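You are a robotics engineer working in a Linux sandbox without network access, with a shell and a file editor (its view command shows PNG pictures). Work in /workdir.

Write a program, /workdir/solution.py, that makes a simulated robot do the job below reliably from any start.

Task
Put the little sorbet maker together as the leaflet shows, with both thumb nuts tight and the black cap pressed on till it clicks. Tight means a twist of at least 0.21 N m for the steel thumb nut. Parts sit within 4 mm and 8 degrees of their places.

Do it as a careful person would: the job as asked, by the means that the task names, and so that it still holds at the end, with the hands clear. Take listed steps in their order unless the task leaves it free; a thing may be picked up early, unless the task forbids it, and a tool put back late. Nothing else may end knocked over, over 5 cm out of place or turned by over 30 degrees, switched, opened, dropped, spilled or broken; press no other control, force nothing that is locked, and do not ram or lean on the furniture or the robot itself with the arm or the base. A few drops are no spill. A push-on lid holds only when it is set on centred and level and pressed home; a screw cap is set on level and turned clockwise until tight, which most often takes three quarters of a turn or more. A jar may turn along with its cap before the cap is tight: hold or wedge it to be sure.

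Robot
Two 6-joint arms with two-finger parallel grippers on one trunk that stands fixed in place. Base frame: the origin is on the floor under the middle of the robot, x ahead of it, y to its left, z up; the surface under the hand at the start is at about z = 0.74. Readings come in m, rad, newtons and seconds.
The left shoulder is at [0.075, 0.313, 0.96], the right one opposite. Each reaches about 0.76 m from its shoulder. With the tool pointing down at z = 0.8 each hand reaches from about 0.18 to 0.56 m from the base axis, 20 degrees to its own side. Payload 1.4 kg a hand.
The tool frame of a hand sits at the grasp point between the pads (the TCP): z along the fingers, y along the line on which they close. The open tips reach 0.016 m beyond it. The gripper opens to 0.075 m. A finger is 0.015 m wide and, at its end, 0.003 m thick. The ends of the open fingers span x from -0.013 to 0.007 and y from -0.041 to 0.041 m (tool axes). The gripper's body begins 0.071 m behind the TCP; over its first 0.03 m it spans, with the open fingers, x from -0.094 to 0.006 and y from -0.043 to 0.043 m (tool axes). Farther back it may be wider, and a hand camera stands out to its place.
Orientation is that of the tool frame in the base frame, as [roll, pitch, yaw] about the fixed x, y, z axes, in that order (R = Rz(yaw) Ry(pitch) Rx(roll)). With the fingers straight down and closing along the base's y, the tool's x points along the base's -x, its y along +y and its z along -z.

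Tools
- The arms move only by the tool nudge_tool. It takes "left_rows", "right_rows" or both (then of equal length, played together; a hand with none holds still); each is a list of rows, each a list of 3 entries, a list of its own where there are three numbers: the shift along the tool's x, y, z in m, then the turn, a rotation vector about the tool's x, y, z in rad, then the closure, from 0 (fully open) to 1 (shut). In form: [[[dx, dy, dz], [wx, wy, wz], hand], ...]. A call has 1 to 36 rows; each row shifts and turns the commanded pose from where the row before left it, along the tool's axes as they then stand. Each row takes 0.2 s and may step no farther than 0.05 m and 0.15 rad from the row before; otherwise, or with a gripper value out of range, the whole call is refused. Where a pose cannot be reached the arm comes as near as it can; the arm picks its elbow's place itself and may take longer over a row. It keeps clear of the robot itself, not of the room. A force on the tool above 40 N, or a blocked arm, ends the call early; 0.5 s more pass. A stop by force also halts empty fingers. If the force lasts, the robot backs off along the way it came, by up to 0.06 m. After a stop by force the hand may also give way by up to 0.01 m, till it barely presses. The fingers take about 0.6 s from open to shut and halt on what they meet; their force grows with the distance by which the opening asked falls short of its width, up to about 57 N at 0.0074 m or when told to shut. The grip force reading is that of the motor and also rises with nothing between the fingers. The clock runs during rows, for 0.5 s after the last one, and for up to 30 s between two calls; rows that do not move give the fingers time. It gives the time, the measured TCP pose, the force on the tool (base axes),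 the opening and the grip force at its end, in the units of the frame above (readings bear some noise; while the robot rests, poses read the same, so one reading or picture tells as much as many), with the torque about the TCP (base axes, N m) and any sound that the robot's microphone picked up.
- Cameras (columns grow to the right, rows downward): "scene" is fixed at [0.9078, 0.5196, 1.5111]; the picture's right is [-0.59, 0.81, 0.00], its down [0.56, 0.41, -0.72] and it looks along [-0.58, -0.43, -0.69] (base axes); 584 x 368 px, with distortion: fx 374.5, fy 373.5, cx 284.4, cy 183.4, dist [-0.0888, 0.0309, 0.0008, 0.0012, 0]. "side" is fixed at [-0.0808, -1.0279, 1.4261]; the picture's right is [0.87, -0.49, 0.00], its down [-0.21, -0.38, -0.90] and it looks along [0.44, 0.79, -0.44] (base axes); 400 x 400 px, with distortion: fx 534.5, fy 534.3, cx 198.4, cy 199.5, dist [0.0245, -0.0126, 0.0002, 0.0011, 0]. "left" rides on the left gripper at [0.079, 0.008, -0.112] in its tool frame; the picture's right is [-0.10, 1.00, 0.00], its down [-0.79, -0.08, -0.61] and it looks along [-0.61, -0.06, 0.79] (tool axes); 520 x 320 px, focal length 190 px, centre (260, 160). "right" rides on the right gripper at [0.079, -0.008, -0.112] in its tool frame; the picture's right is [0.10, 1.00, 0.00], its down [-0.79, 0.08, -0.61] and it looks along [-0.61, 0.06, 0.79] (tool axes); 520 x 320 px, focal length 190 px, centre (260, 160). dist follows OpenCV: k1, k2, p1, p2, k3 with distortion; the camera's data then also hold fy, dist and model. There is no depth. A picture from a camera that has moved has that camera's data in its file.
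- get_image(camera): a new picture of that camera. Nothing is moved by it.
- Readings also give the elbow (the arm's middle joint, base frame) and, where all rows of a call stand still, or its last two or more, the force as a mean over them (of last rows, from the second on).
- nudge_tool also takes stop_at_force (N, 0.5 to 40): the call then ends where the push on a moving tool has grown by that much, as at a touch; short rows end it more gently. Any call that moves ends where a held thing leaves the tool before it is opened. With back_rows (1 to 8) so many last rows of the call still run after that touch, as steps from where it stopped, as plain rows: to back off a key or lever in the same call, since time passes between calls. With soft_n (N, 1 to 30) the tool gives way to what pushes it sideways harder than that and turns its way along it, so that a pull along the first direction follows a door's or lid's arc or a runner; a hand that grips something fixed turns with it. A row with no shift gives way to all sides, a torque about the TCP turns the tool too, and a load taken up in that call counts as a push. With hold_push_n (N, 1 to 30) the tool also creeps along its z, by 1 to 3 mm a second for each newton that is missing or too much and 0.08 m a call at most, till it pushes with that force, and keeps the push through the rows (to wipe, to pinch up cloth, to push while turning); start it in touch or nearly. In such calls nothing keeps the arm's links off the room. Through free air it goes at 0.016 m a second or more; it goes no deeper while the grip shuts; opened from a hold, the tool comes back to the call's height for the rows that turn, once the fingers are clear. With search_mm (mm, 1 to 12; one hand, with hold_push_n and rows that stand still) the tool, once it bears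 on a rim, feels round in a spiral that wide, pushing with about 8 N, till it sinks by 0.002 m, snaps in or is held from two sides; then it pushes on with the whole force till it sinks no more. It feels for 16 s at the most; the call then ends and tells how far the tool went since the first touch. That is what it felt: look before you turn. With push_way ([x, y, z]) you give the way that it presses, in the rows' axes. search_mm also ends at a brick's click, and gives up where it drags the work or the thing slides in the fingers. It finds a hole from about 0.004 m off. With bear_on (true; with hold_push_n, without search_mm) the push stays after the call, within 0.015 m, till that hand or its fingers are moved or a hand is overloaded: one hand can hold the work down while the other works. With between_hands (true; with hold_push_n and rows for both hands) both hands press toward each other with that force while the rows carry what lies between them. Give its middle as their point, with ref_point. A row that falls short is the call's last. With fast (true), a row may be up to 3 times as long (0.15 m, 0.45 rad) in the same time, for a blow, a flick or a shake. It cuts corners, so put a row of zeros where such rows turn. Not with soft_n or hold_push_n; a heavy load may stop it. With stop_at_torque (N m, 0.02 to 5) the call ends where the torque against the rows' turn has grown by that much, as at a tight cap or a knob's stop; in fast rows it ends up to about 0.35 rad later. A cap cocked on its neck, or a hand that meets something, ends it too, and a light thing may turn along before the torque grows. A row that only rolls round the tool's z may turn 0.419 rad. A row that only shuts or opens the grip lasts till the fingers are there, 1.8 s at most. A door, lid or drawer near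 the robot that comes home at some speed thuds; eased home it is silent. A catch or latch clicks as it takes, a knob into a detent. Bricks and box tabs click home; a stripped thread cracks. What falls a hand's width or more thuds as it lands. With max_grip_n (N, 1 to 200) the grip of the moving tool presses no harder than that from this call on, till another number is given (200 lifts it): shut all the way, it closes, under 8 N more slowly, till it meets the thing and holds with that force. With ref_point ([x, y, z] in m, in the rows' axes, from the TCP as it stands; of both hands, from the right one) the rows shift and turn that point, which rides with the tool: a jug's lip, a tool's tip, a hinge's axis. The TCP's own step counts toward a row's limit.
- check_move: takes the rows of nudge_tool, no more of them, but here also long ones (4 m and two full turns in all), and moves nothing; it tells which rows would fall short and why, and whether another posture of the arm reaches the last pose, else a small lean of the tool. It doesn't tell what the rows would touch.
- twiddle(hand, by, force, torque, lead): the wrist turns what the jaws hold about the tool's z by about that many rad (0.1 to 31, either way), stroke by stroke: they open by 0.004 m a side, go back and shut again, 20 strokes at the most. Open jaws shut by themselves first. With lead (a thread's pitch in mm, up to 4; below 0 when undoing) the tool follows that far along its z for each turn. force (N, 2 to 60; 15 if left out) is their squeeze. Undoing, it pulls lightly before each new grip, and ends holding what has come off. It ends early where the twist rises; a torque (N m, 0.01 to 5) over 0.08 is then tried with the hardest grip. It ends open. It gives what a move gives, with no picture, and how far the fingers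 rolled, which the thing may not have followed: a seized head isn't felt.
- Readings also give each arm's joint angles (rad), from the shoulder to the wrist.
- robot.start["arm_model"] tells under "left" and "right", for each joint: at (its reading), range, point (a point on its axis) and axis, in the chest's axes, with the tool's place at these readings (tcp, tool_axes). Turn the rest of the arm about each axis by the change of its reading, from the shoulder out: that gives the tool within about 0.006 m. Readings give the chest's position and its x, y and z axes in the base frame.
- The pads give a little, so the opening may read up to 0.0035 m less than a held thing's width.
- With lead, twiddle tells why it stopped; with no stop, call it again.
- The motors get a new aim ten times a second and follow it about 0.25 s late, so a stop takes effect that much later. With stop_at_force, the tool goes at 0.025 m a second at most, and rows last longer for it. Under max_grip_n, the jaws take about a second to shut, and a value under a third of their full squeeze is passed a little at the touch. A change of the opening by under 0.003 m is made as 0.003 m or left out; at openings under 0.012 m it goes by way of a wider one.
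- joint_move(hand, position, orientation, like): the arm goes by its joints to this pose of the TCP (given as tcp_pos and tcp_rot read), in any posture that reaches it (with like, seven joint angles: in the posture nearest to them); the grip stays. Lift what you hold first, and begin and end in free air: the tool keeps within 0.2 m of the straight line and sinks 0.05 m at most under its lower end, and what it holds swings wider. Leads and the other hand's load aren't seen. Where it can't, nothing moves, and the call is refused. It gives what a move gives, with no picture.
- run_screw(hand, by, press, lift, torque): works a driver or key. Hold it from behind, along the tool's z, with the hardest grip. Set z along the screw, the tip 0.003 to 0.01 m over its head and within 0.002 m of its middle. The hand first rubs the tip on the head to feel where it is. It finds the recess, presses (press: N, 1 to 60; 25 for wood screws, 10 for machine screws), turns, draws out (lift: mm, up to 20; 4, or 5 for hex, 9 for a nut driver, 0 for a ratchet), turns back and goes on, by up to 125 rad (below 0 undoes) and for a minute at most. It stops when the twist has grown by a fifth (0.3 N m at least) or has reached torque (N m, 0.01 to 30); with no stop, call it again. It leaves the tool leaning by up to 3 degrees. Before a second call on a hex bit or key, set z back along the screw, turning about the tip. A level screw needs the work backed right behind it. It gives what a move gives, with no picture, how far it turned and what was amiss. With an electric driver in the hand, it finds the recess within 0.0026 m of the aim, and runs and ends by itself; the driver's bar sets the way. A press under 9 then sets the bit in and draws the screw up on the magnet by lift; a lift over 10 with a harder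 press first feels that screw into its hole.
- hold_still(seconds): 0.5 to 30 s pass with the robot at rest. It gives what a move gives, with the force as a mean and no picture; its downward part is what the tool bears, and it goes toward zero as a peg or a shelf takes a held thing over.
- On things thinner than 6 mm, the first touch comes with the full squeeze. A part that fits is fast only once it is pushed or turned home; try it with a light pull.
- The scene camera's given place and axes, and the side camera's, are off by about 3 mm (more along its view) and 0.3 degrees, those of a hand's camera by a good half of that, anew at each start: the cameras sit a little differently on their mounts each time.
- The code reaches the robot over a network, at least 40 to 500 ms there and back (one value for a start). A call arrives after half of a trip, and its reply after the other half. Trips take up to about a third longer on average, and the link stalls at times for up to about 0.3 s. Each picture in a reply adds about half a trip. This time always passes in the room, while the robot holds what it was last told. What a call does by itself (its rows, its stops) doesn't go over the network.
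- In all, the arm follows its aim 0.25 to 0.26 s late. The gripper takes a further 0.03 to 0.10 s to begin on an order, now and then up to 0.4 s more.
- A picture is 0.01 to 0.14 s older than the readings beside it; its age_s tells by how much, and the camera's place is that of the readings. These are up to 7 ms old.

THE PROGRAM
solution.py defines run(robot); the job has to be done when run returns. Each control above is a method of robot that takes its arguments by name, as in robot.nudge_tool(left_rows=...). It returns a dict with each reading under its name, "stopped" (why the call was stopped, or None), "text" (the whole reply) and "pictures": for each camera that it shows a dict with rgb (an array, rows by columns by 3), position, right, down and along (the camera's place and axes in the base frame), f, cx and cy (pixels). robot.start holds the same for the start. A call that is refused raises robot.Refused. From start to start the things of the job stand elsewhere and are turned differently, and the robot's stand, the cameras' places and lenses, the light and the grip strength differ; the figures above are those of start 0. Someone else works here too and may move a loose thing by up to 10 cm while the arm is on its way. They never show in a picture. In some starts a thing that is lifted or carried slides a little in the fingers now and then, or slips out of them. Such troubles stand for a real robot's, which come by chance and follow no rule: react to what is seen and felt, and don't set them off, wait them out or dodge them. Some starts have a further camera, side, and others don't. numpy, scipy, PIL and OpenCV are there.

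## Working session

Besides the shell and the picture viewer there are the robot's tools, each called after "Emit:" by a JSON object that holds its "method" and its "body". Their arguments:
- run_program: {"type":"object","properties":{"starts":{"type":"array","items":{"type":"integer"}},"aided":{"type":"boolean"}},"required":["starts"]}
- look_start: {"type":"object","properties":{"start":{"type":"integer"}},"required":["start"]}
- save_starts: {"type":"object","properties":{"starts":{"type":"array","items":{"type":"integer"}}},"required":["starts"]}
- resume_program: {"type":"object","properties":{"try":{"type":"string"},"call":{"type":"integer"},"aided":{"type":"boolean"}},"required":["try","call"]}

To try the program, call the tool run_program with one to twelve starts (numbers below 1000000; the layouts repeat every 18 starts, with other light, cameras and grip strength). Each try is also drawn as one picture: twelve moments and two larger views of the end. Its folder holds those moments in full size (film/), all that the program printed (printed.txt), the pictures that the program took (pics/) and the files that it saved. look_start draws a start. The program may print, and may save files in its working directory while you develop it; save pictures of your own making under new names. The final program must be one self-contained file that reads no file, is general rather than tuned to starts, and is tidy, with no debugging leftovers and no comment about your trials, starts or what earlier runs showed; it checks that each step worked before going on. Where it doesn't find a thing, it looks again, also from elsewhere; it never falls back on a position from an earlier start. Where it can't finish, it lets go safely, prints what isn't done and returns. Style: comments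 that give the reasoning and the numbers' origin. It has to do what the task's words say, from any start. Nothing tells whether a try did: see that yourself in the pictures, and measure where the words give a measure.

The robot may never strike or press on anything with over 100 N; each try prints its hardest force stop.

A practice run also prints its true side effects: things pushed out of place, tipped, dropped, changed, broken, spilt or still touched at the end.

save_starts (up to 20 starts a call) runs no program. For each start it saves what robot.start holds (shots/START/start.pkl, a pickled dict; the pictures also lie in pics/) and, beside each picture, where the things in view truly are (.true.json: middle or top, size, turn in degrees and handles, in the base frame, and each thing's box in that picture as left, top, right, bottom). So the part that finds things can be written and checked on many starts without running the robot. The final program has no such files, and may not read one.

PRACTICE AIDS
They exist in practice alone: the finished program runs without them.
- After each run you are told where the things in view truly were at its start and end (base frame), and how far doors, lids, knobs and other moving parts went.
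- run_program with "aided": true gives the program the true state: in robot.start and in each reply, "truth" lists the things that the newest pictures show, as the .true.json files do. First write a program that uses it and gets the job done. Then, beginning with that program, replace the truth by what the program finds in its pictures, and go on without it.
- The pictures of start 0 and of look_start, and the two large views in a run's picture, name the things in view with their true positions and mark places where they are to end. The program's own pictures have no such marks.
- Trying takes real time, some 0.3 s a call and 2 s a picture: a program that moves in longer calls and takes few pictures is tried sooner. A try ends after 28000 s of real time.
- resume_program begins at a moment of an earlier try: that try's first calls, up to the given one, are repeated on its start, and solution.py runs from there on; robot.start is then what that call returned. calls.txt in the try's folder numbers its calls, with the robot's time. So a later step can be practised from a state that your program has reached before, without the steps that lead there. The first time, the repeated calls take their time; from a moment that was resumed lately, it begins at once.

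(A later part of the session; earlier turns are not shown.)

```bash
cd /workdir; ls; wc -l src/*.py; cat build.sh
```

```text
__pycache__
ba0.py
base.py
build.sh
dev.py
devlib.py
fit0.py
kin.py
mont.py
pics
rec.py
runs
shots
solution.py
src
start0
sub.py
t1.py
t2.py
t3.py
t4.py
t5.py
tmp
up.py
  105 src/a_math.py
   72 src/b_kin.py
  143 src/c_arm.py
  222 src/d_view.py
  193 src/e_shape.py
   84 src/f_parts.py
  209 src/g_fit.py
   67 src/h_find.py
  115 src/h_plan.py
   91 src/i_grasp.py
  159 src/j_scene.py
  130 src/k_job.py
 1590 total
#!/bin/bash
# build.sh mains... : solution.py = src/*.py + mains
cat src/*.py "$@" > solution.py; python3 -m py_compile solution.py
```

```bash
cd /workdir; cat src/a_math.py src/b_kin.py src/c_arm.py
```

```text
import copy
import functools
import itertools

import cv2
import numpy as np
from scipy import sparse
from scipy.ndimage import maximum_filter1d
from scipy.sparse.csgraph import connected_components
from scipy.spatial import ConvexHull
from scipy.spatial.transform import Rotation

# ----------------------------------------------------------------------------
# Geometry helpers. A pose is a 4x4 matrix; most helpers also take stacks.
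# ----------------------------------------------------------------------------
EX, EY, EZ = np.eye(3)
DEG = np.pi / 180
MM = 0.001


def unit(v):
    return v / np.maximum(np.linalg.norm(v, axis=-1, keepdims=True), 1e-12)


def norm(v):
    return np.linalg.norm(v, axis=-1)


def wrap(angle, period=2 * np.pi):
    return (angle + period / 2) % period - period / 2


def shift(*xyz):
    """Pose that shifts by a vector, or by x, y, z."""
    v = np.asarray(xyz[0] if len(xyz) == 1 else xyz, float)
    T = np.broadcast_to(np.eye(4), v.shape[:-1] + (4, 4)).copy()
    T[..., :3, 3] = v
    return T


def spin(axis, angle):
    """Pose that turns about the coordinate axis 0, 1 or 2."""
    angle = np.asarray(angle, float)
    T = np.broadcast_to(np.eye(4), angle.shape + (4, 4)).copy()
    i, j = (axis + 1) % 3, (axis + 2) % 3
    T[..., i, i] = T[..., j, j] = np.cos(angle)
    T[..., j, i] = np.sin(angle)
    T[..., i, j] = -np.sin(angle)
    return T


def make_pose(position, R):
    T = shift(position)
    T[..., :3, :3] = R
    return T


def inv(T):
    R = np.swapaxes(T[..., :3, :3], -1, -2)
    return make_pose(-(R @ T[..., :3, 3:])[..., 0], R)


def apply(T, points):
    return points @ np.swapaxes(T[..., :3, :3], -1, -2) + (T[..., None, :3, 3] if T.ndim > 2 else T[:3, 3])


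def moved(T, step):
    """T shifted by step[:3] and turned about its own origin by step[3:] (base axes)."""
    return make_pose(T[:3, 3] + step[:3], Rotation.from_rotvec(step[3:]).as_matrix() @ T[:3, :3])


def difference(A, B):
    """The step for which moved(B, step) is A."""
    return np.r_[A[:3, 3] - B[:3, 3], Rotation.from_matrix(A[:3, :3] @ B[:3, :3].T).as_rotvec()]


def heading(T):
    """Turn about the vertical of a pose that stands about upright."""
    return np.arctan2(T[1, 0] - T[0, 1], T[0, 0] + T[1, 1])


def tilt(T):
    return np.arccos(np.clip(T[2, 2], -1, 1))


def upright(position, yaw=0.0):
    return shift(position) @ spin(2, yaw)


def line(A, B, step=0.01, turn=0.05):
    """Poses on the straight way from A (left out) to B."""
    d = difference(B, A)
    n = max(1, int(np.ceil(max(norm(d[:3]) / step, norm(d[3:]) / turn))))
    return np.array([moved(A, d * i / n) for i in range(1, n + 1)])


def grid(reach, step):
    """Points round zero, as far as reach (one number for each axis) and step apart."""
    axes = [np.arange(-(r // step), r // step + 1) * step for r in np.asarray(reach) + 1e-9]
    return np.stack(np.meshgrid(*axes), -1).reshape(-1, len(axes))


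class Trouble(Exception):
    """A step did not work; the text says what was seen or felt."""


# ----------------------------------------------------------------------------
# Kinematics. Lengths and ranges are those of robot.start["arm_model"]. Both
# arms use the same joint signs here: swing, shoulder, elbow, wrist pitch, wrist
# yaw and roll, all zero with the upper arm upright and the tool pointing ahead.
# ----------------------------------------------------------------------------
SHOULDER = {"left": np.array([0.06, 0.3, 0.96]), "right": np.array([0.06, -0.3, 0.96])}
LINKS = np.array([[0, 0, 0], [0.02, 0, 0], [0, 0, 0.264], [0.245, 0, 0.06], [0.074, 0, 0], [0, 0, 0]])
JOINT_AXES = [2, 1, 1, 1, 2, 0]
FLANGE_TO_TCP = shift(0.1663, 0, -0.044) @ spin(1, np.pi / 2)
# The elbow's lower end is where the arm is almost straight, not its stop.
Q_MIN = np.array([-2.0, -1.53, -1.15, -1.535, -1.535, -2.059])
Q_MAX = np.array([2.0, 2.05, 1.48, 1.535, 1.535, 2.059])
# Rough masses of the links after the shoulder (kg), only to shape the sag.
LINK_MASS = np.array([1.47, 0.98, 0.47, 0.40, 0.70])


def joint_frames(side, q):
    """The frames after each joint and, last, the TCP's: shape (..., 7, 4, 4)."""
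    T, frames = shift(SHOULDER[side]), []
    for j in range(6):
        T = T @ shift(LINKS[j]) @ spin(JOINT_AXES[j], q[..., j])
        frames.append(T)
    return np.stack(frames + [T @ FLANGE_TO_TCP], -3)


def forward(side, q):
    return joint_frames(side, q)[..., 6, :, :]


def jacobian(frames, point):
    """Shift of a point on the hand and turn of the hand for each joint (6x6)."""
    axes = frames[range(6), :3, JOINT_AXES]
    return np.vstack([np.cross(axes, point - frames[:6, :3, 3]).T, axes.T])


def inverse(side, T):
    """Joint angles with the elbow up; NaN where the pose is too far away."""
    F = T @ inv(FLANGE_TO_TCP)
    wrist = F[..., :3, 3] - SHOULDER[side]
    swing = np.arctan2(wrist[..., 1], wrist[..., 0])
    R = spin(2, -swing) @ F
    pitch = wrap(np.arctan2(-R[..., 2, 0], R[..., 0, 0]) - 1.2) + 1.2
    yaw = np.arcsin(np.clip(R[..., 1, 0], -1, 1))
    roll = np.arctan2(-R[..., 1, 2], R[..., 1, 1])
    x = np.hypot(wrist[..., 0], wrist[..., 1]) - LINKS[1, 0] - LINKS[4, 0] * np.cos(pitch)
    z = wrist[..., 2] + LINKS[4, 0] * np.sin(pitch)
    upper, fore = LINKS[2, 2], norm(LINKS[3])
    with np.errstate(invalid="ignore"):
        bend = np.arccos((x * x + z * z - upper ** 2 - fore ** 2) / (2 * upper * fore))
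    shoulder = np.arctan2(x, z) - np.arctan2(fore * np.sin(bend), upper + fore * np.cos(bend))
    elbow = bend - np.arctan2(LINKS[3, 0], LINKS[3, 2])
    return np.stack([swing, shoulder, elbow, pitch - shoulder - elbow, yaw, roll], -1)


def joint_room(q):
    """Distance to the nearest joint limit (rad); below zero out of reach."""
    return np.nan_to_num(np.minimum(q - Q_MIN, Q_MAX - q), nan=-1).min(-1)


def gravity_torque(frames, load=0.0):
    """Torque of the links' weight, and of a load (kg) at the TCP, on each joint."""
    origins = frames[..., :3, 3]
    hand = apply(frames[..., 6, :, :], np.array([[-0.04, 0, -0.09], [0, 0, 0]]))
    centres = np.concatenate([(origins[..., 1:5, :] + origins[..., 2:6, :]) / 2, hand], -2)
    weights = -9.81 * np.r_[LINK_MASS, load]
    torques = []
    for j, first in enumerate([0, 0, 1, 2, 3, 4]):
        moment = weights[first:] @ (centres[..., first:, :] - origins[..., j, None, :])
        torques.append((frames[..., j, :3, JOINT_AXES[j]] * np.cross(moment, EZ)).sum(-1))
    return np.stack(torques, -1)


# ----------------------------------------------------------------------------
# One arm: its readings, its calibration and the rows that move it.
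# ----------------------------------------------------------------------------
# How far a moving joint trails its command, and half the play of its gear
# (rad); both measured by moving single joints to and fro under the camera.
FRICTION_LAG = np.array([5.0, 10.0, 10.0, 8.0, 7.5, 5.0]) * 1e-3
GEAR_PLAY = np.array([2.8, 0.65, 0.3, 0.2, 0.8, 0.8]) * 1e-3
Q_MIDDLE = np.array([0, 0.5, -0.2, 0.8, 0, 0])
# Unknowns of the calibration with their expected value and spread: joint
# offsets, sag per N m, scale errors of the joints, the place of the arm's foot
# and that of the camera on its mount.
OFFSET, SAG, SCALE, FOOT, MOUNT = (slice(6 * i, 6 * i + 6) for i in range(5))
ERROR_MEAN = np.zeros(30)
ERROR_MEAN[OFFSET] = [0, 0, -0.032, 0, 0, 0]
ERROR_MEAN[SAG] = [0, 0.0013, 0.0056, 0.004, 0.0185, 0.032]
ERROR_MEAN[SCALE] = [0.0012, 0, 0.001, 0, 0, 0]
ERROR_MEAN[FOOT] = [0.003, -0.002, -0.001, 0, -0.017, 0]
ERROR_SPREAD = np.r_[[0.015, 0.012, 0.015, 0.05, 0.03, 0.06], [1e-6, 0.0006, 0.0012, 0.003, 0.008, 0.025],
                     [0.001, 0.003, 0.002, 0.002, 0.002, 0.001], [0.008, 0.004, 0.004, 0.004, 0.008, 0.004],
                     [0.0018] * 3 + [0.002] * 3]
FULL_OPENING = 0.075


def camera_pose(picture):
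    u, _, vt = np.linalg.svd(np.array([picture[axis] for axis in ("right", "down", "along")]).T)
    return make_pose(picture["position"], u @ vt)


def camera_mount(side):
    """The hand camera's pose in the tool frame, as the readings have it."""
    sign = 1 if side == "left" else -1
    R = Rotation.from_euler("xyz", [-37.77, 0, 90 + sign * 5.6], degrees=True).as_matrix()
    return make_pose([0.0792, sign * 0.0072, -0.112], R)


class Arm:
    def __init__(self, robot, side):
        self.robot, self.side = robot, side
        self.errors = ERROR_MEAN.copy()
        self.way = np.zeros(6)      # each joint's last direction of travel, -1 to 1
        self.play = np.zeros(6)     # where each gear stands in its play, -1 to 1
        self.bias = np.zeros(6)     # command less reading, apart from friction
        self.closure, self.load = 0.0, 0.0
        self.held = self.grip = None    # the body in the fingers, and its pose in the tool frame
        self.astray = False         # whether a stop has made the commanded pose unsure
        self.read(robot.start)
        self.aim = forward(side, self.q)    # the commanded pose, which no reading tells
        self.goal = self.q.copy()           # the joint angles that the command should give

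    def read(self, reply):
        side = self.side
        R = Rotation.from_euler("xyz", reply[side + "_tcp_rot"]).as_matrix()
        self.q = inverse(side, make_pose(reply[side + "_tcp_pos"], R))
        self.opening = reply[side + "_opening"]
        self.force = np.array(reply[side + "_ft_force"])
        self.torque = np.array(reply[side + "_ft_torque"])
        self.reply = reply

    def true_frames(self, q, play, load):
        """Joint frames with the calibration's corrections applied."""
        e = self.errors
        torque = gravity_torque(joint_frames(self.side, q), load)
        frames = joint_frames(self.side, q + e[OFFSET] + e[SAG] * torque + e[SCALE] * (q - Q_MIDDLE)
                              - GEAR_PLAY * play)
        foot = shift(SHOULDER[self.side])
        return moved(foot, e[FOOT]) @ inv(foot) @ frames

    def mount(self):
        return moved(camera_mount(self.side), self.errors[MOUNT])

    @property
    def pose(self):
        """Where the TCP truly is."""
        return self.true_frames(self.q, self.play, self.load)[6]

    @property
    def target(self):
        """Where the TCP was last sent."""
        return self.true_frames(self.goal, self.play, self.load)[6]

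    def solve(self, T, play=0.0):
        """The joint readings at which the TCP truly is at T; NaN out of reach."""
        q = inverse(self.side, T)
        for _ in range(3):
            q = inverse(self.side, forward(self.side, q) @ inv(self.true_frames(q, play, self.load)[..., 6, :, :]) @ T)
        return q

    def rows(self, path, push=0.0):
        """Rows that lead the joints through path, ahead of it by their friction."""
        rows = []
        for q in path:
            change = q - self.goal
            self.way = np.clip(self.way + change / 0.003, -1, 1)
            self.play = np.clip(self.play + change / GEAR_PLAY, -1, 1)
            self.goal = q
            command = np.clip(q + self.bias + FRICTION_LAG * self.way + push, Q_MIN, Q_MAX)
            for aim in line(self.aim, forward(self.side, command), 0.048, 0.145):
                step = difference(inv(self.aim) @ aim, np.eye(4))
                rows.append([step[:3].tolist(), step[3:].tolist(), float(self.closure)])
                self.aim = aim
        return rows

    def follow(self, path, push=0.0, **options):
        """Play a joint path, 0.2 s a point. Returns why it stopped early, if it did."""
        rows = self.rows(path, push)
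        for first in range(0, len(rows), 36):
            self.read(self.robot.nudge_tool(**{self.side + "_rows": rows[first:first + 36]}, **options))
            if self.reply["stopped"]:
                # The robot now takes its rows from about where the hand stands.
                self.aim, self.goal, self.astray = forward(self.side, self.q), self.q.copy(), True
                return self.reply["stopped"]
        return None

    def learn(self, share=0.6):
        """In free air, take what the joints still miss into the next commands."""
        self.bias += share * np.clip(self.goal - self.q, -0.03, 0.03)

    def resync(self):
        """In free air, make the commanded pose known again; joint_move takes absolute poses."""
        angles = Rotation.from_matrix(self.aim[:3, :3]).as_euler("xyz")
        try:
            self.read(self.robot.joint_move(hand=self.side, position=self.aim[:3, 3].tolist(),
                                            orientation=angles.tolist()))
            self.astray = False
        except self.robot.Refused:
            pass

    def glide(self, corners, pace=0.11):
        """Straight joint moves from corner to corner, each begun and ended gently."""
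        path = [self.goal]
        for q in corners:
            n = int(np.ceil(1.5 * np.abs(q - path[-1]).max() / pace)) + 1
            s = np.arange(1, n + 1) / n
            path += list(path[-1] + np.outer(s * s * (3 - 2 * s), q - path[-1]))
        return self.follow(path[1:])

    def straight(self, T, step=0.008):
        """The joint path on which the TCP goes straight from its target to T."""
        path = self.solve(line(self.target, T, step, 6 * step), self.play)
        if joint_room(path).min() < 0:
            raise Trouble("a straight move is out of reach")
        return path
```

```bash
cd /workdir; cat src/d_view.py src/e_shape.py
```

```text
# ----------------------------------------------------------------------------
# Pictures of the hand cameras, and the calibration of the arms from them.
# ----------------------------------------------------------------------------
# A finger in slices from its tip: z, from x, to x, thickness (tool frame, mm).
FINGER = np.array([[16, -5, 1, 3], [0, -14, 7, 7], [-55, -64, 13, 25], [-69, -94, 13, 27]]) * MM


def gripper_corners(opening):
    """Corners of the two fingers and of the gripper's body (tool frame)."""
    finger = np.array([[x, opening / 2 + y, z] for z, *xs, thick in FINGER for x in xs for y in (0, thick)])
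    body = np.array(list(itertools.product([-0.094, 0.01], [-0.043, 0.043], [-0.069, -0.105])))
    return [finger, finger * [1, -1, 1], body]


GREEN, RED, BLACK = range(3)


class View:
    """A picture of a hand's camera, with the state of the arm when it was taken."""

    def __init__(self, arm, picture):
        self.arm, self.rgb, self.f = arm, picture["rgb"], picture["f"]
        # Array indices count from the middle of the first pixel.
        self.centre = np.array([picture["cx"], picture["cy"]]) - 0.5
        self.q = inverse(arm.side, camera_pose(picture) @ inv(camera_mount(arm.side)))
        self.play, self.load, self.opening = arm.play.copy(), arm.load, arm.opening
        self.rest = np.zeros(6)
        self.place(self.rest)
        self.blockers = []
        self.clear = cv2.erode(self.free_mask(4), np.ones((5, 5)), borderValue=0) / np.float32(255)
        # Lightness and colour; the colour counts extra, as green on grey differs in little else.
        smooth = cv2.GaussianBlur(self.rgb.astype(np.float32), (0, 0), 0.6)
        self.colour = cv2.cvtColor(smooth, cv2.COLOR_RGB2YCrCb) * np.float32([1, 1.5, 1.5])
        # How green, red and black each pixel is, from 0 to 1. Wood has under 2.2 times as much red as green.
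        r, g, b = np.moveaxis(smooth, 2, 0)
        self.tints = np.clip(np.dstack([14 * (g - r) / (r + g + 20) - 0.7, 8 * (r - 2.2 * g) / (r + g + b + 20) - 0.25,
                                        2.5 - smooth.max(2) / 35]), 0, 1)
        self.faint = 5.0        # step in colour per pixel at which an edge counts half
        self.field = cv2.GaussianBlur(edge_field(self.colour, self.faint) * self.clear[..., None], (0, 0), 0.8)

    def place(self, rest):
        """Set the camera's pose from the calibration and a small rest beyond it."""
        self.frames = self.arm.true_frames(self.q, self.play, self.load)
        self.camera = moved(self.frames[6] @ self.arm.mount(), rest)
        self.tool = self.camera @ inv(self.arm.mount())

    def by_errors(self):
        """Derivative of the camera's pose by the arm's calibration unknowns."""
        position, R = self.camera[:3, 3], self.tool[:3, :3]
        joints = jacobian(self.frames, position)
        foot = np.eye(6)
        foot[:3, 3:] = np.cross(np.eye(3), position - SHOULDER[self.arm.side]).T
        return np.hstack([joints, joints * gravity_torque(self.frames, self.load), joints * (self.q - Q_MIDDLE),
                          foot, np.kron(np.eye(2), R)])

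    def project(self, points):
        """Pixels and depths of points in the base frame."""
        c = (points - self.camera[:3, 3]) @ self.camera[:3, :3]
        return c[..., :2] / np.maximum(c[..., 2:], 1e-3) * self.f + self.centre, c[..., 2]

    def rays(self, pixels):
        c = np.concatenate([(pixels - self.centre) / self.f, np.ones(pixels.shape[:-1] + (1,))], -1)
        return unit(c @ self.camera[:3, :3].T)

    def by_point(self, points):
        """Derivative of the pixels by the points: shape (n, 2, 3)."""
        R = self.camera[:3, :3]
        c = (points - self.camera[:3, 3]) @ R
        z = np.maximum(c[:, 2], 1e-3)[:, None, None]
        return self.f / z * (R.T[None, :2] - c[:, :2, None] / z * R[:, 2])

    def free_mask(self, margin):
        """Nonzero where the hand's own gripper does not cover the picture."""
        mask = np.full(self.rgb.shape[:2], 255, np.uint8)
        for corners in gripper_corners(self.opening):
            pixels = self.project(apply(self.tool, corners))[0]
            cv2.fillConvexPoly(mask, cv2.convexHull(np.round(pixels).astype(np.int32)), 0)
        mask[280:, 150:370] = 0     # the wrist behind the body
        return cv2.erode(mask, cv2.getStructuringElement(cv2.MORPH_ELLIPSE, (2 * margin + 1,) * 2))


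def find_features(view):
    sift = cv2.SIFT_create(1500, contrastThreshold=0.02, enable_precise_upscale=True)
    keys, codes = sift.detectAndCompute(cv2.cvtColor(view.rgb, cv2.COLOR_RGB2GRAY), view.free_mask(9))
    return np.array([key.pt for key in keys]), np.sqrt(codes / codes.sum(1, keepdims=True))


def match_features(a, b, features_a, features_b, gate):
    """Index pairs of like features whose rays pass each other within gate (rad)."""
    (pixels_a, codes_a), (pixels_b, codes_b) = features_a, features_b
    rays_a, rays_b = a.rays(pixels_a), b.rays(pixels_b)
    base = unit(b.camera[:3, 3] - a.camera[:3, 3])
    possible = ((np.abs(unit(np.cross(base, rays_a)) @ rays_b.T) < gate) & (rays_a @ rays_b.T > 0.5)
                & ((rays_a @ base)[:, None] - rays_b @ base > -gate))
    cost = np.where(possible, 2 - 2 * codes_a @ codes_b.T, 4)
    best, second = np.partition(cost, 1, axis=1)[:, :2].T
    partner = cost.argmin(1)
    i = np.flatnonzero((best < 0.64 * second) & (best < 0.22) & (cost.argmin(0)[partner] == np.arange(len(cost))))
    j = partner[i]
    if gate > 0.05:
        # While the poses are still degrees off, the pairs must agree among themselves.
        if len(i) < 15:
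            return i[:0], j[:0]
        _, agree = cv2.findEssentialMat((pixels_a[i] - a.centre) / a.f, (pixels_b[j] - b.centre) / b.f, np.eye(3),
                                        cv2.USAC_ACCURATE, 0.999, 0.8 / a.f)
        keep = agree[:, 0] > 0 if agree is not None and agree.sum() >= 12 else np.zeros(len(i), bool)
        i, j = i[keep], j[keep]
    return i, j


def feature_tracks(views, features, gate):
    """Features that show the same point: view index, point index and pixel of each."""
    starts = np.cumsum([0] + [len(pixels) for pixels, _ in features])
    links = [np.zeros((0, 2), int)]
    for m, n in itertools.combinations(range(len(views)), 2):
        if views[m].camera[:3, 2] @ views[n].camera[:3, 2] > 0.4:
            i, j = match_features(views[m], views[n], features[m], features[n], gate)
            links.append(np.c_[i + starts[m], j + starts[n]])
    links = np.vstack(links)
    graph = sparse.coo_matrix((np.ones(len(links)), links.T), shape=(starts[-1],) * 2)
    count, point = connected_components(graph, directed=False)
    view = np.repeat(np.arange(len(views)), np.diff(starts))
    size = np.bincount(point)
    distinct = np.bincount(np.unique(point * len(views) + view) // len(views), minlength=count)
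    keep = (size[point] >= 2) & (distinct[point] == size[point])
    return view[keep], np.unique(point[keep], return_inverse=True)[1], np.vstack([f[0] for f in features])[keep]


def feature_equations(views, tracks, scale):
    """Normal equations for the cameras' poses, the points triangulated and taken out."""
    view, point, pixels = tracks
    count = point.max() + 1
    origin = np.array([v.camera[:3, 3] for v in views])[view]

    def per_point(values):
        total = np.zeros((count,) + values.shape[1:])
        np.add.at(total, point, values)
        return total

    rays, miss, by_point = np.zeros((len(view), 3)), np.zeros((len(view), 2)), np.zeros((len(view), 2, 3))
    for k, v in enumerate(views):
        rays[view == k] = v.rays(pixels[view == k])
    across = np.eye(3) - rays[:, :, None] * rays[:, None]
    points = np.linalg.solve(per_point(across) + 1e-7 * np.eye(3), per_point(across @ origin[..., None]))[..., 0]
    depth = np.zeros(len(view))
    for repeat in range(3):
        for k, v in enumerate(views):
            own = view == k
            seen, depth[own] = v.project(points[point[own]])
            miss[own], by_point[own] = seen - pixels[own], v.by_point(points[point[own]])
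        in_front = per_point(1.0 * ((depth < 0.08) | (depth > 20)))[point] == 0
        weight = in_front / (1 + (miss ** 2).sum(1) / scale ** 2) ** 2 / 0.3 ** 2
        weighted = np.swapaxes(by_point, 1, 2) * weight[:, None, None]
        spread = np.linalg.inv(per_point(weighted @ by_point) + 0.01 * np.eye(3))
        step = -(spread @ per_point(weighted @ miss[..., None]))[..., 0]
        if repeat < 2:
            points += step
    miss += (by_point @ step[point][..., None])[..., 0]
    by_camera = np.concatenate([-by_point, np.cross(by_point, (points[point] - origin)[:, None])], 2)
    weighted = np.swapaxes(by_camera, 1, 2) * weight[:, None, None]
    coupling = np.zeros((len(views), 6, count, 3))
    coupling[view, :, point, :] = weighted @ by_point
    coupling = coupling.reshape(-1, count, 3)
    H = -np.einsum("apj,pjk->apk", coupling, spread).reshape(len(coupling), -1) @ coupling.reshape(len(coupling), -1).T
    g = np.zeros(6 * len(views))
    for k in range(len(views)):
        own, block = view == k, slice(6 * k, 6 * k + 6)
        H[block, block] += (weighted[own] @ by_camera[own]).sum(0)
        g[block] = (weighted[own] @ miss[own][..., None]).sum(0)[:, 0]
    return H, g


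# What the calibration leaves unexplained in a single picture's pose (m, rad).
VIEW_SPREAD = np.array([0.4 * MM] * 3 + [0.0008] * 3)
# The spread of a body's pose when it stands on the table.
STANDING = np.array([0.05, 0.05, 0.5 * MM, 0.003, 0.003, 0.5])


def adjust(arms, views, H, g, bodies=()):
    """One step of the arms' error models, from normal equations for the cameras and for bodies on the table."""
    size, count = len(ERROR_MEAN) * len(arms), len(views)
    A = np.hstack([np.zeros((len(g), size)), np.eye(len(g))])
    for k, view in enumerate(views):
        first = len(ERROR_MEAN) * arms.index(view.arm)
        A[6 * k:6 * k + 6, first:first + len(ERROR_MEAN)] = view.by_errors()
    standing = [difference(b.pose, upright([*b.position[:2], TABLE], heading(b.pose))) for b in bodies]
    off = np.concatenate([arm.errors - ERROR_MEAN for arm in arms] + [view.rest for view in views] + standing)
    stiffness = np.concatenate([ERROR_SPREAD] * len(arms) + [VIEW_SPREAD] * count + [STANDING] * len(bodies)) ** -2
    step = -np.linalg.solve(A.T @ H @ A + np.diag(stiffness), A.T @ g + stiffness * off)
    for arm, change in zip(arms, np.split(step[:size], len(arms))):
        arm.errors = arm.errors + change
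    changes = step[size:].reshape(-1, 6)
    for view, change in zip(views, changes):
        view.rest = view.rest + change
        view.place(view.rest)
    for body, change in zip(bodies, changes[count:]):
        body.pose = moved(body.pose, change)


def calibrate(arms, views):
    """Fit both arms' error models to the features that the pictures share; returns these."""
    features = [find_features(view) for view in views]
    # The first matches allow for the 6 degrees by which the readings may be off.
    for gate, scales in ((0.14, (8, 6, 4, 3, 2, 1.5, 1, 1)), (0.008, (1, 0.8, 0.8, 0.8))):
        tracks = feature_tracks(views, features, gate)
        if len(tracks[0]) < 50:
            raise Trouble("the pictures show too little to calibrate the arms")
        for scale in scales:
            adjust(arms, views, *feature_equations(views, tracks, scale))
    return tracks


def level(arms, views, tracks, bodies):
    """Calibrate on, with bodies that stand on the table; that also makes the table level, at its nominal height."""
    for reach in (2, 1.5, 1, 1):
        # The shapes are a few tenths of a millimetre off all over, so their many edges count less.
        H, g = (0.03 * part for part in edge_equations(views, bodies, (), reach))
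        by_features, pull = feature_equations(views, tracks, 0.8)
        H[:len(pull), :len(pull)] += by_features
        g[:len(pull)] += pull
        adjust(arms, views, H, g, bodies)

# ----------------------------------------------------------------------------
# Shapes: the edges that a picture should show of a thing, and what it hides.
# ----------------------------------------------------------------------------
class Shape:
    """A thing made of turned and prismatic pieces; sizes are given in mm."""

    def __init__(self, name, spacing=1.5, folds=0):
        self.name, self.spacing = name, spacing * MM
        self.folds = folds      # how often it looks the same in a full turn; 0 if it is round
        self.points, self.tangents = np.zeros((0, 3)), np.zeros((0, 3))
        self.walls, self.discs, self.blocks, self.pinches, self.spots = [], [], [], [], {}
        self.low, self.high = np.full(3, np.inf), np.full(3, -np.inf)

    def add(self, points, tangents):
        self.points = np.vstack([self.points, points])
        self.tangents = np.vstack([self.tangents, np.broadcast_to(tangents, points.shape)])
        return self.cover(points)

    def cover(self, points):
        self.low, self.high = np.minimum(self.low, points.min(0)), np.maximum(self.high, points.max(0))
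        return self

    @property
    def middle(self):
        return (self.low + self.high) / 2

    def shares(self, length):
        n = max(2, round(length / self.spacing))
        return (np.arange(n) + 0.5) / n

    def edge(self, a, b):
        a, b = np.array(a) * MM, np.array(b) * MM
        return self.add(a + np.outer(self.shares(norm(b - a)), b - a), unit(b - a))

    def outline(self, corners, z):
        for a, b in zip(corners, np.roll(corners, -1, 0)):
            self.edge([*a, z], [*b, z])
        return self

    def circle(self, radius, z, at=(0, 0)):
        angle = 2 * np.pi * self.shares(2 * np.pi * radius * MM)
        ring = np.c_[np.cos(angle), np.sin(angle), 0 * angle]
        return self.add((radius * ring + [*at, z]) * MM, np.cross(EZ, ring))

    def turned(self, profile, at=(0, 0), smooth=()):
        """A piece turned about z from (radius, z) points; smooth ones show no edge."""
        for i, (radius, z) in enumerate(profile):
            if radius > 0 and i not in smooth:
                self.circle(radius, z, at)
        for (r0, z0), (r1, z1) in itertools.pairwise(np.array(profile) * MM):
            (self.discs if z0 == z1 else self.walls).append((np.array([*at, 0]) * MM, r0, z0, r1, z1))
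        return self

    def prism(self, corners, z0, z1):
        self.outline(corners, z0).outline(corners, z1)
        for corner in corners:
            self.edge([*corner, z0], [*corner, z1])
        return self.block(np.array([[*corner, z] for corner in corners for z in (z0, z1)]) * MM)

    def box(self, x, y, z):
        return self.prism(rectangle(x, y), *z)

    def block(self, corners):
        """A convex piece (m) that hides things but adds no edges."""
        self.blocks.append(np.unique(ConvexHull(corners).equations.round(6), axis=0))
        return self.cover(corners)

    def slab(self, x, y, z):
        return self.block(np.array(list(itertools.product(x, y, z))) * MM)

    def paint(self, tint, spots):
        """Spots inside the thing that show this tint from every side."""
        self.spots[tint] = np.array(spots) * MM
        return self

    def skin(self):
        """Points about a centimetre apart on the edges and round walls."""
        ring = np.array([[np.cos(a), np.sin(a), 0] for a in np.arange(0, 360, 15) * DEG])
        points = np.vstack([self.points] + [at + (r0 + (r1 - r0) * s) * ring + (z0 + (z1 - z0) * s) * EZ
                                            for at, r0, z0, r1, z1 in self.walls for s in np.linspace(0, 1, 10)])
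        return points[np.unique(np.floor(points / 0.012), axis=0, return_index=True)[1]]

    def pinch(self, centre, axes, width, cost=0.0):
        """A place to grip: its middle, the lines on which the fingers may close there, and its width."""
        for axis in np.atleast_2d(axes):
            self.pinches.append((np.array(centre) * MM, axis, width * MM, cost))
        return self

    def edges_from(self, eye):
        """Sharp edges and the outlines of round walls as seen from eye (own frame)."""
        points, tangents = [self.points], [self.tangents]
        for at, r0, z0, r1, z1 in self.walls:
            x, y, z = eye - at
            share = (r0 + (r1 - r0) * (z - z0) / (z1 - z0)) / np.hypot(x, y)
            if z1 > z0 and abs(share) < 1:
                for angle in np.arctan2(y, x) + np.arccos(share) * np.array([-1, 1]):
                    out = np.array([np.cos(angle), np.sin(angle), 0])
                    a, b = at + r0 * out + z0 * EZ, at + r1 * out + z1 * EZ
                    points.append(a + np.outer(self.shares(norm(b - a)), b - a))
                    tangents.append(np.broadcast_to(unit(b - a), points[-1].shape))
        return np.vstack(points), np.vstack(tangents)

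    def hides(self, eye, points):
        """Which points lie behind this shape as seen from eye (own frame)."""
        ray = points - eye
        end = 1 - 1.2 * MM / norm(ray)      # a point on the surface does not hide itself
        hidden = np.zeros(len(points), bool)
        with np.errstate(divide="ignore", invalid="ignore"):
            for at, r0, z0, r1, z1 in self.walls:
                e, slope = eye - at, (r1 - r0) / (z1 - z0)
                radius = r0 + slope * (e[2] - z0)
                a = ray[:, 0] ** 2 + ray[:, 1] ** 2 - (slope * ray[:, 2]) ** 2
                b = ray[:, :2] @ e[:2] - radius * slope * ray[:, 2]
                root = np.sqrt(b * b - a * (e[:2] @ e[:2] - radius ** 2))
                for t in ((-b - root) / a, (-b + root) / a):
                    z = e[2] + t * ray[:, 2]
                    hidden |= (t > 0) & (t < end) & ((z - z0) * (z - z1) < 0)
            for at, r0, z, r1, _ in self.discs:
                t = (z - eye[2]) / ray[:, 2]
                radius = norm((eye - at + t[:, None] * ray)[:, :2])
                hidden |= (t > 0) & (t < end) & ((radius - r0) * (radius - r1) < 0)
            for faces in self.blocks:
                speed = ray @ faces[:, :3].T
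                t = -(faces[:, :3] @ eye + faces[:, 3] + 0.1 * MM) / speed
                hidden |= np.where(speed < 0, t, 0).max(1) < np.minimum(np.where(speed >= 0, t, 1).min(1), end)
        return hidden

    def distance(self, points):
        """Distance of points (own frame) from the surface; below zero inside a block."""
        least = np.full(len(points), np.inf)
        for at, r0, z0, r1, z1 in self.walls + self.discs:
            r, z = np.hypot(points[:, 0] - at[0], points[:, 1] - at[1]) - r0, points[:, 2] - z0
            t = np.clip((r * (r1 - r0) + z * (z1 - z0)) / ((r1 - r0) ** 2 + (z1 - z0) ** 2), 0, 1)
            least = np.minimum(least, np.hypot(r - t * (r1 - r0), z - t * (z1 - z0)))
        for faces in self.blocks:
            least = np.minimum(least, (faces[:, :3] @ points.T + faces[:, 3:]).max(0))
        return least


def rectangle(x, y):
    """Corners from two ranges; a single number is a width about zero."""
    (x0, x1), (y0, y1) = ((-v / 2, v / 2) if np.isscalar(v) else v for v in (x, y))
    return np.array([[x0, y0], [x1, y0], [x1, y1], [x0, y1]])


def hexagon(across_flats):
    angle = np.arange(6) * 60 * DEG
    return across_flats / np.sqrt(3) * np.c_[np.cos(angle), np.sin(angle)]


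class Body:
    """A shape at a pose, with the spread (m, rad; base axes) that the pose may have."""

    def __init__(self, shape, pose, spread=None):
        self.shape, self.pose, self.spread = shape, pose, spread
        self.score = 0.0

    @property
    def position(self):
        return self.pose[:3, 3]


def in_sight(view, points, bodies):
    """Which points are in the picture and hidden neither by bodies nor by a hand."""
    pixels, depth = view.project(points)
    keep = (depth > 0.02) & (sample(view.clear, pixels) > 0.99)
    for body in [*bodies, *view.blockers]:
        if keep.any():
            back = inv(body.pose)
            keep[keep] = ~body.shape.hides(apply(back, view.camera[:3, 3]), apply(back, points[keep]))
    return keep


def visible_edges(view, body, others):
    """Edge points of body in sight: points, pixels, normals in the picture, weights."""
    points, tangents = body.shape.edges_from(apply(inv(body.pose), view.camera[:3, 3]))
    points, tangents = apply(body.pose, points), tangents @ body.pose[:3, :3].T
    keep = in_sight(view, points, [body, *others])
    points, pixels = points[keep], view.project(points[keep])[0]
    along = (view.by_point(points) @ tangents[keep][..., None])[..., 0]
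    # Points that crowd in the picture tell no more than one every 3 pixels would.
    weights = np.minimum(norm(along) * body.shape.spacing / 3, 1)
    return points, pixels, unit(along)[:, ::-1] * [1, -1], weights


def sample(image, pixels):
    """Bilinear look-up; zero outside the picture."""
    flat = pixels.reshape(-1, 2).astype(np.float32)
    grid = np.pad(flat, ((0, -len(flat) % 1024 or 1024), (0, 0))).reshape(-1, 1024, 2)
    values = cv2.remap(image, grid, None, cv2.INTER_LINEAR)
    return values.reshape(-1, *image.shape[2:])[:len(flat)].reshape(pixels.shape[:-1] + image.shape[2:])
```

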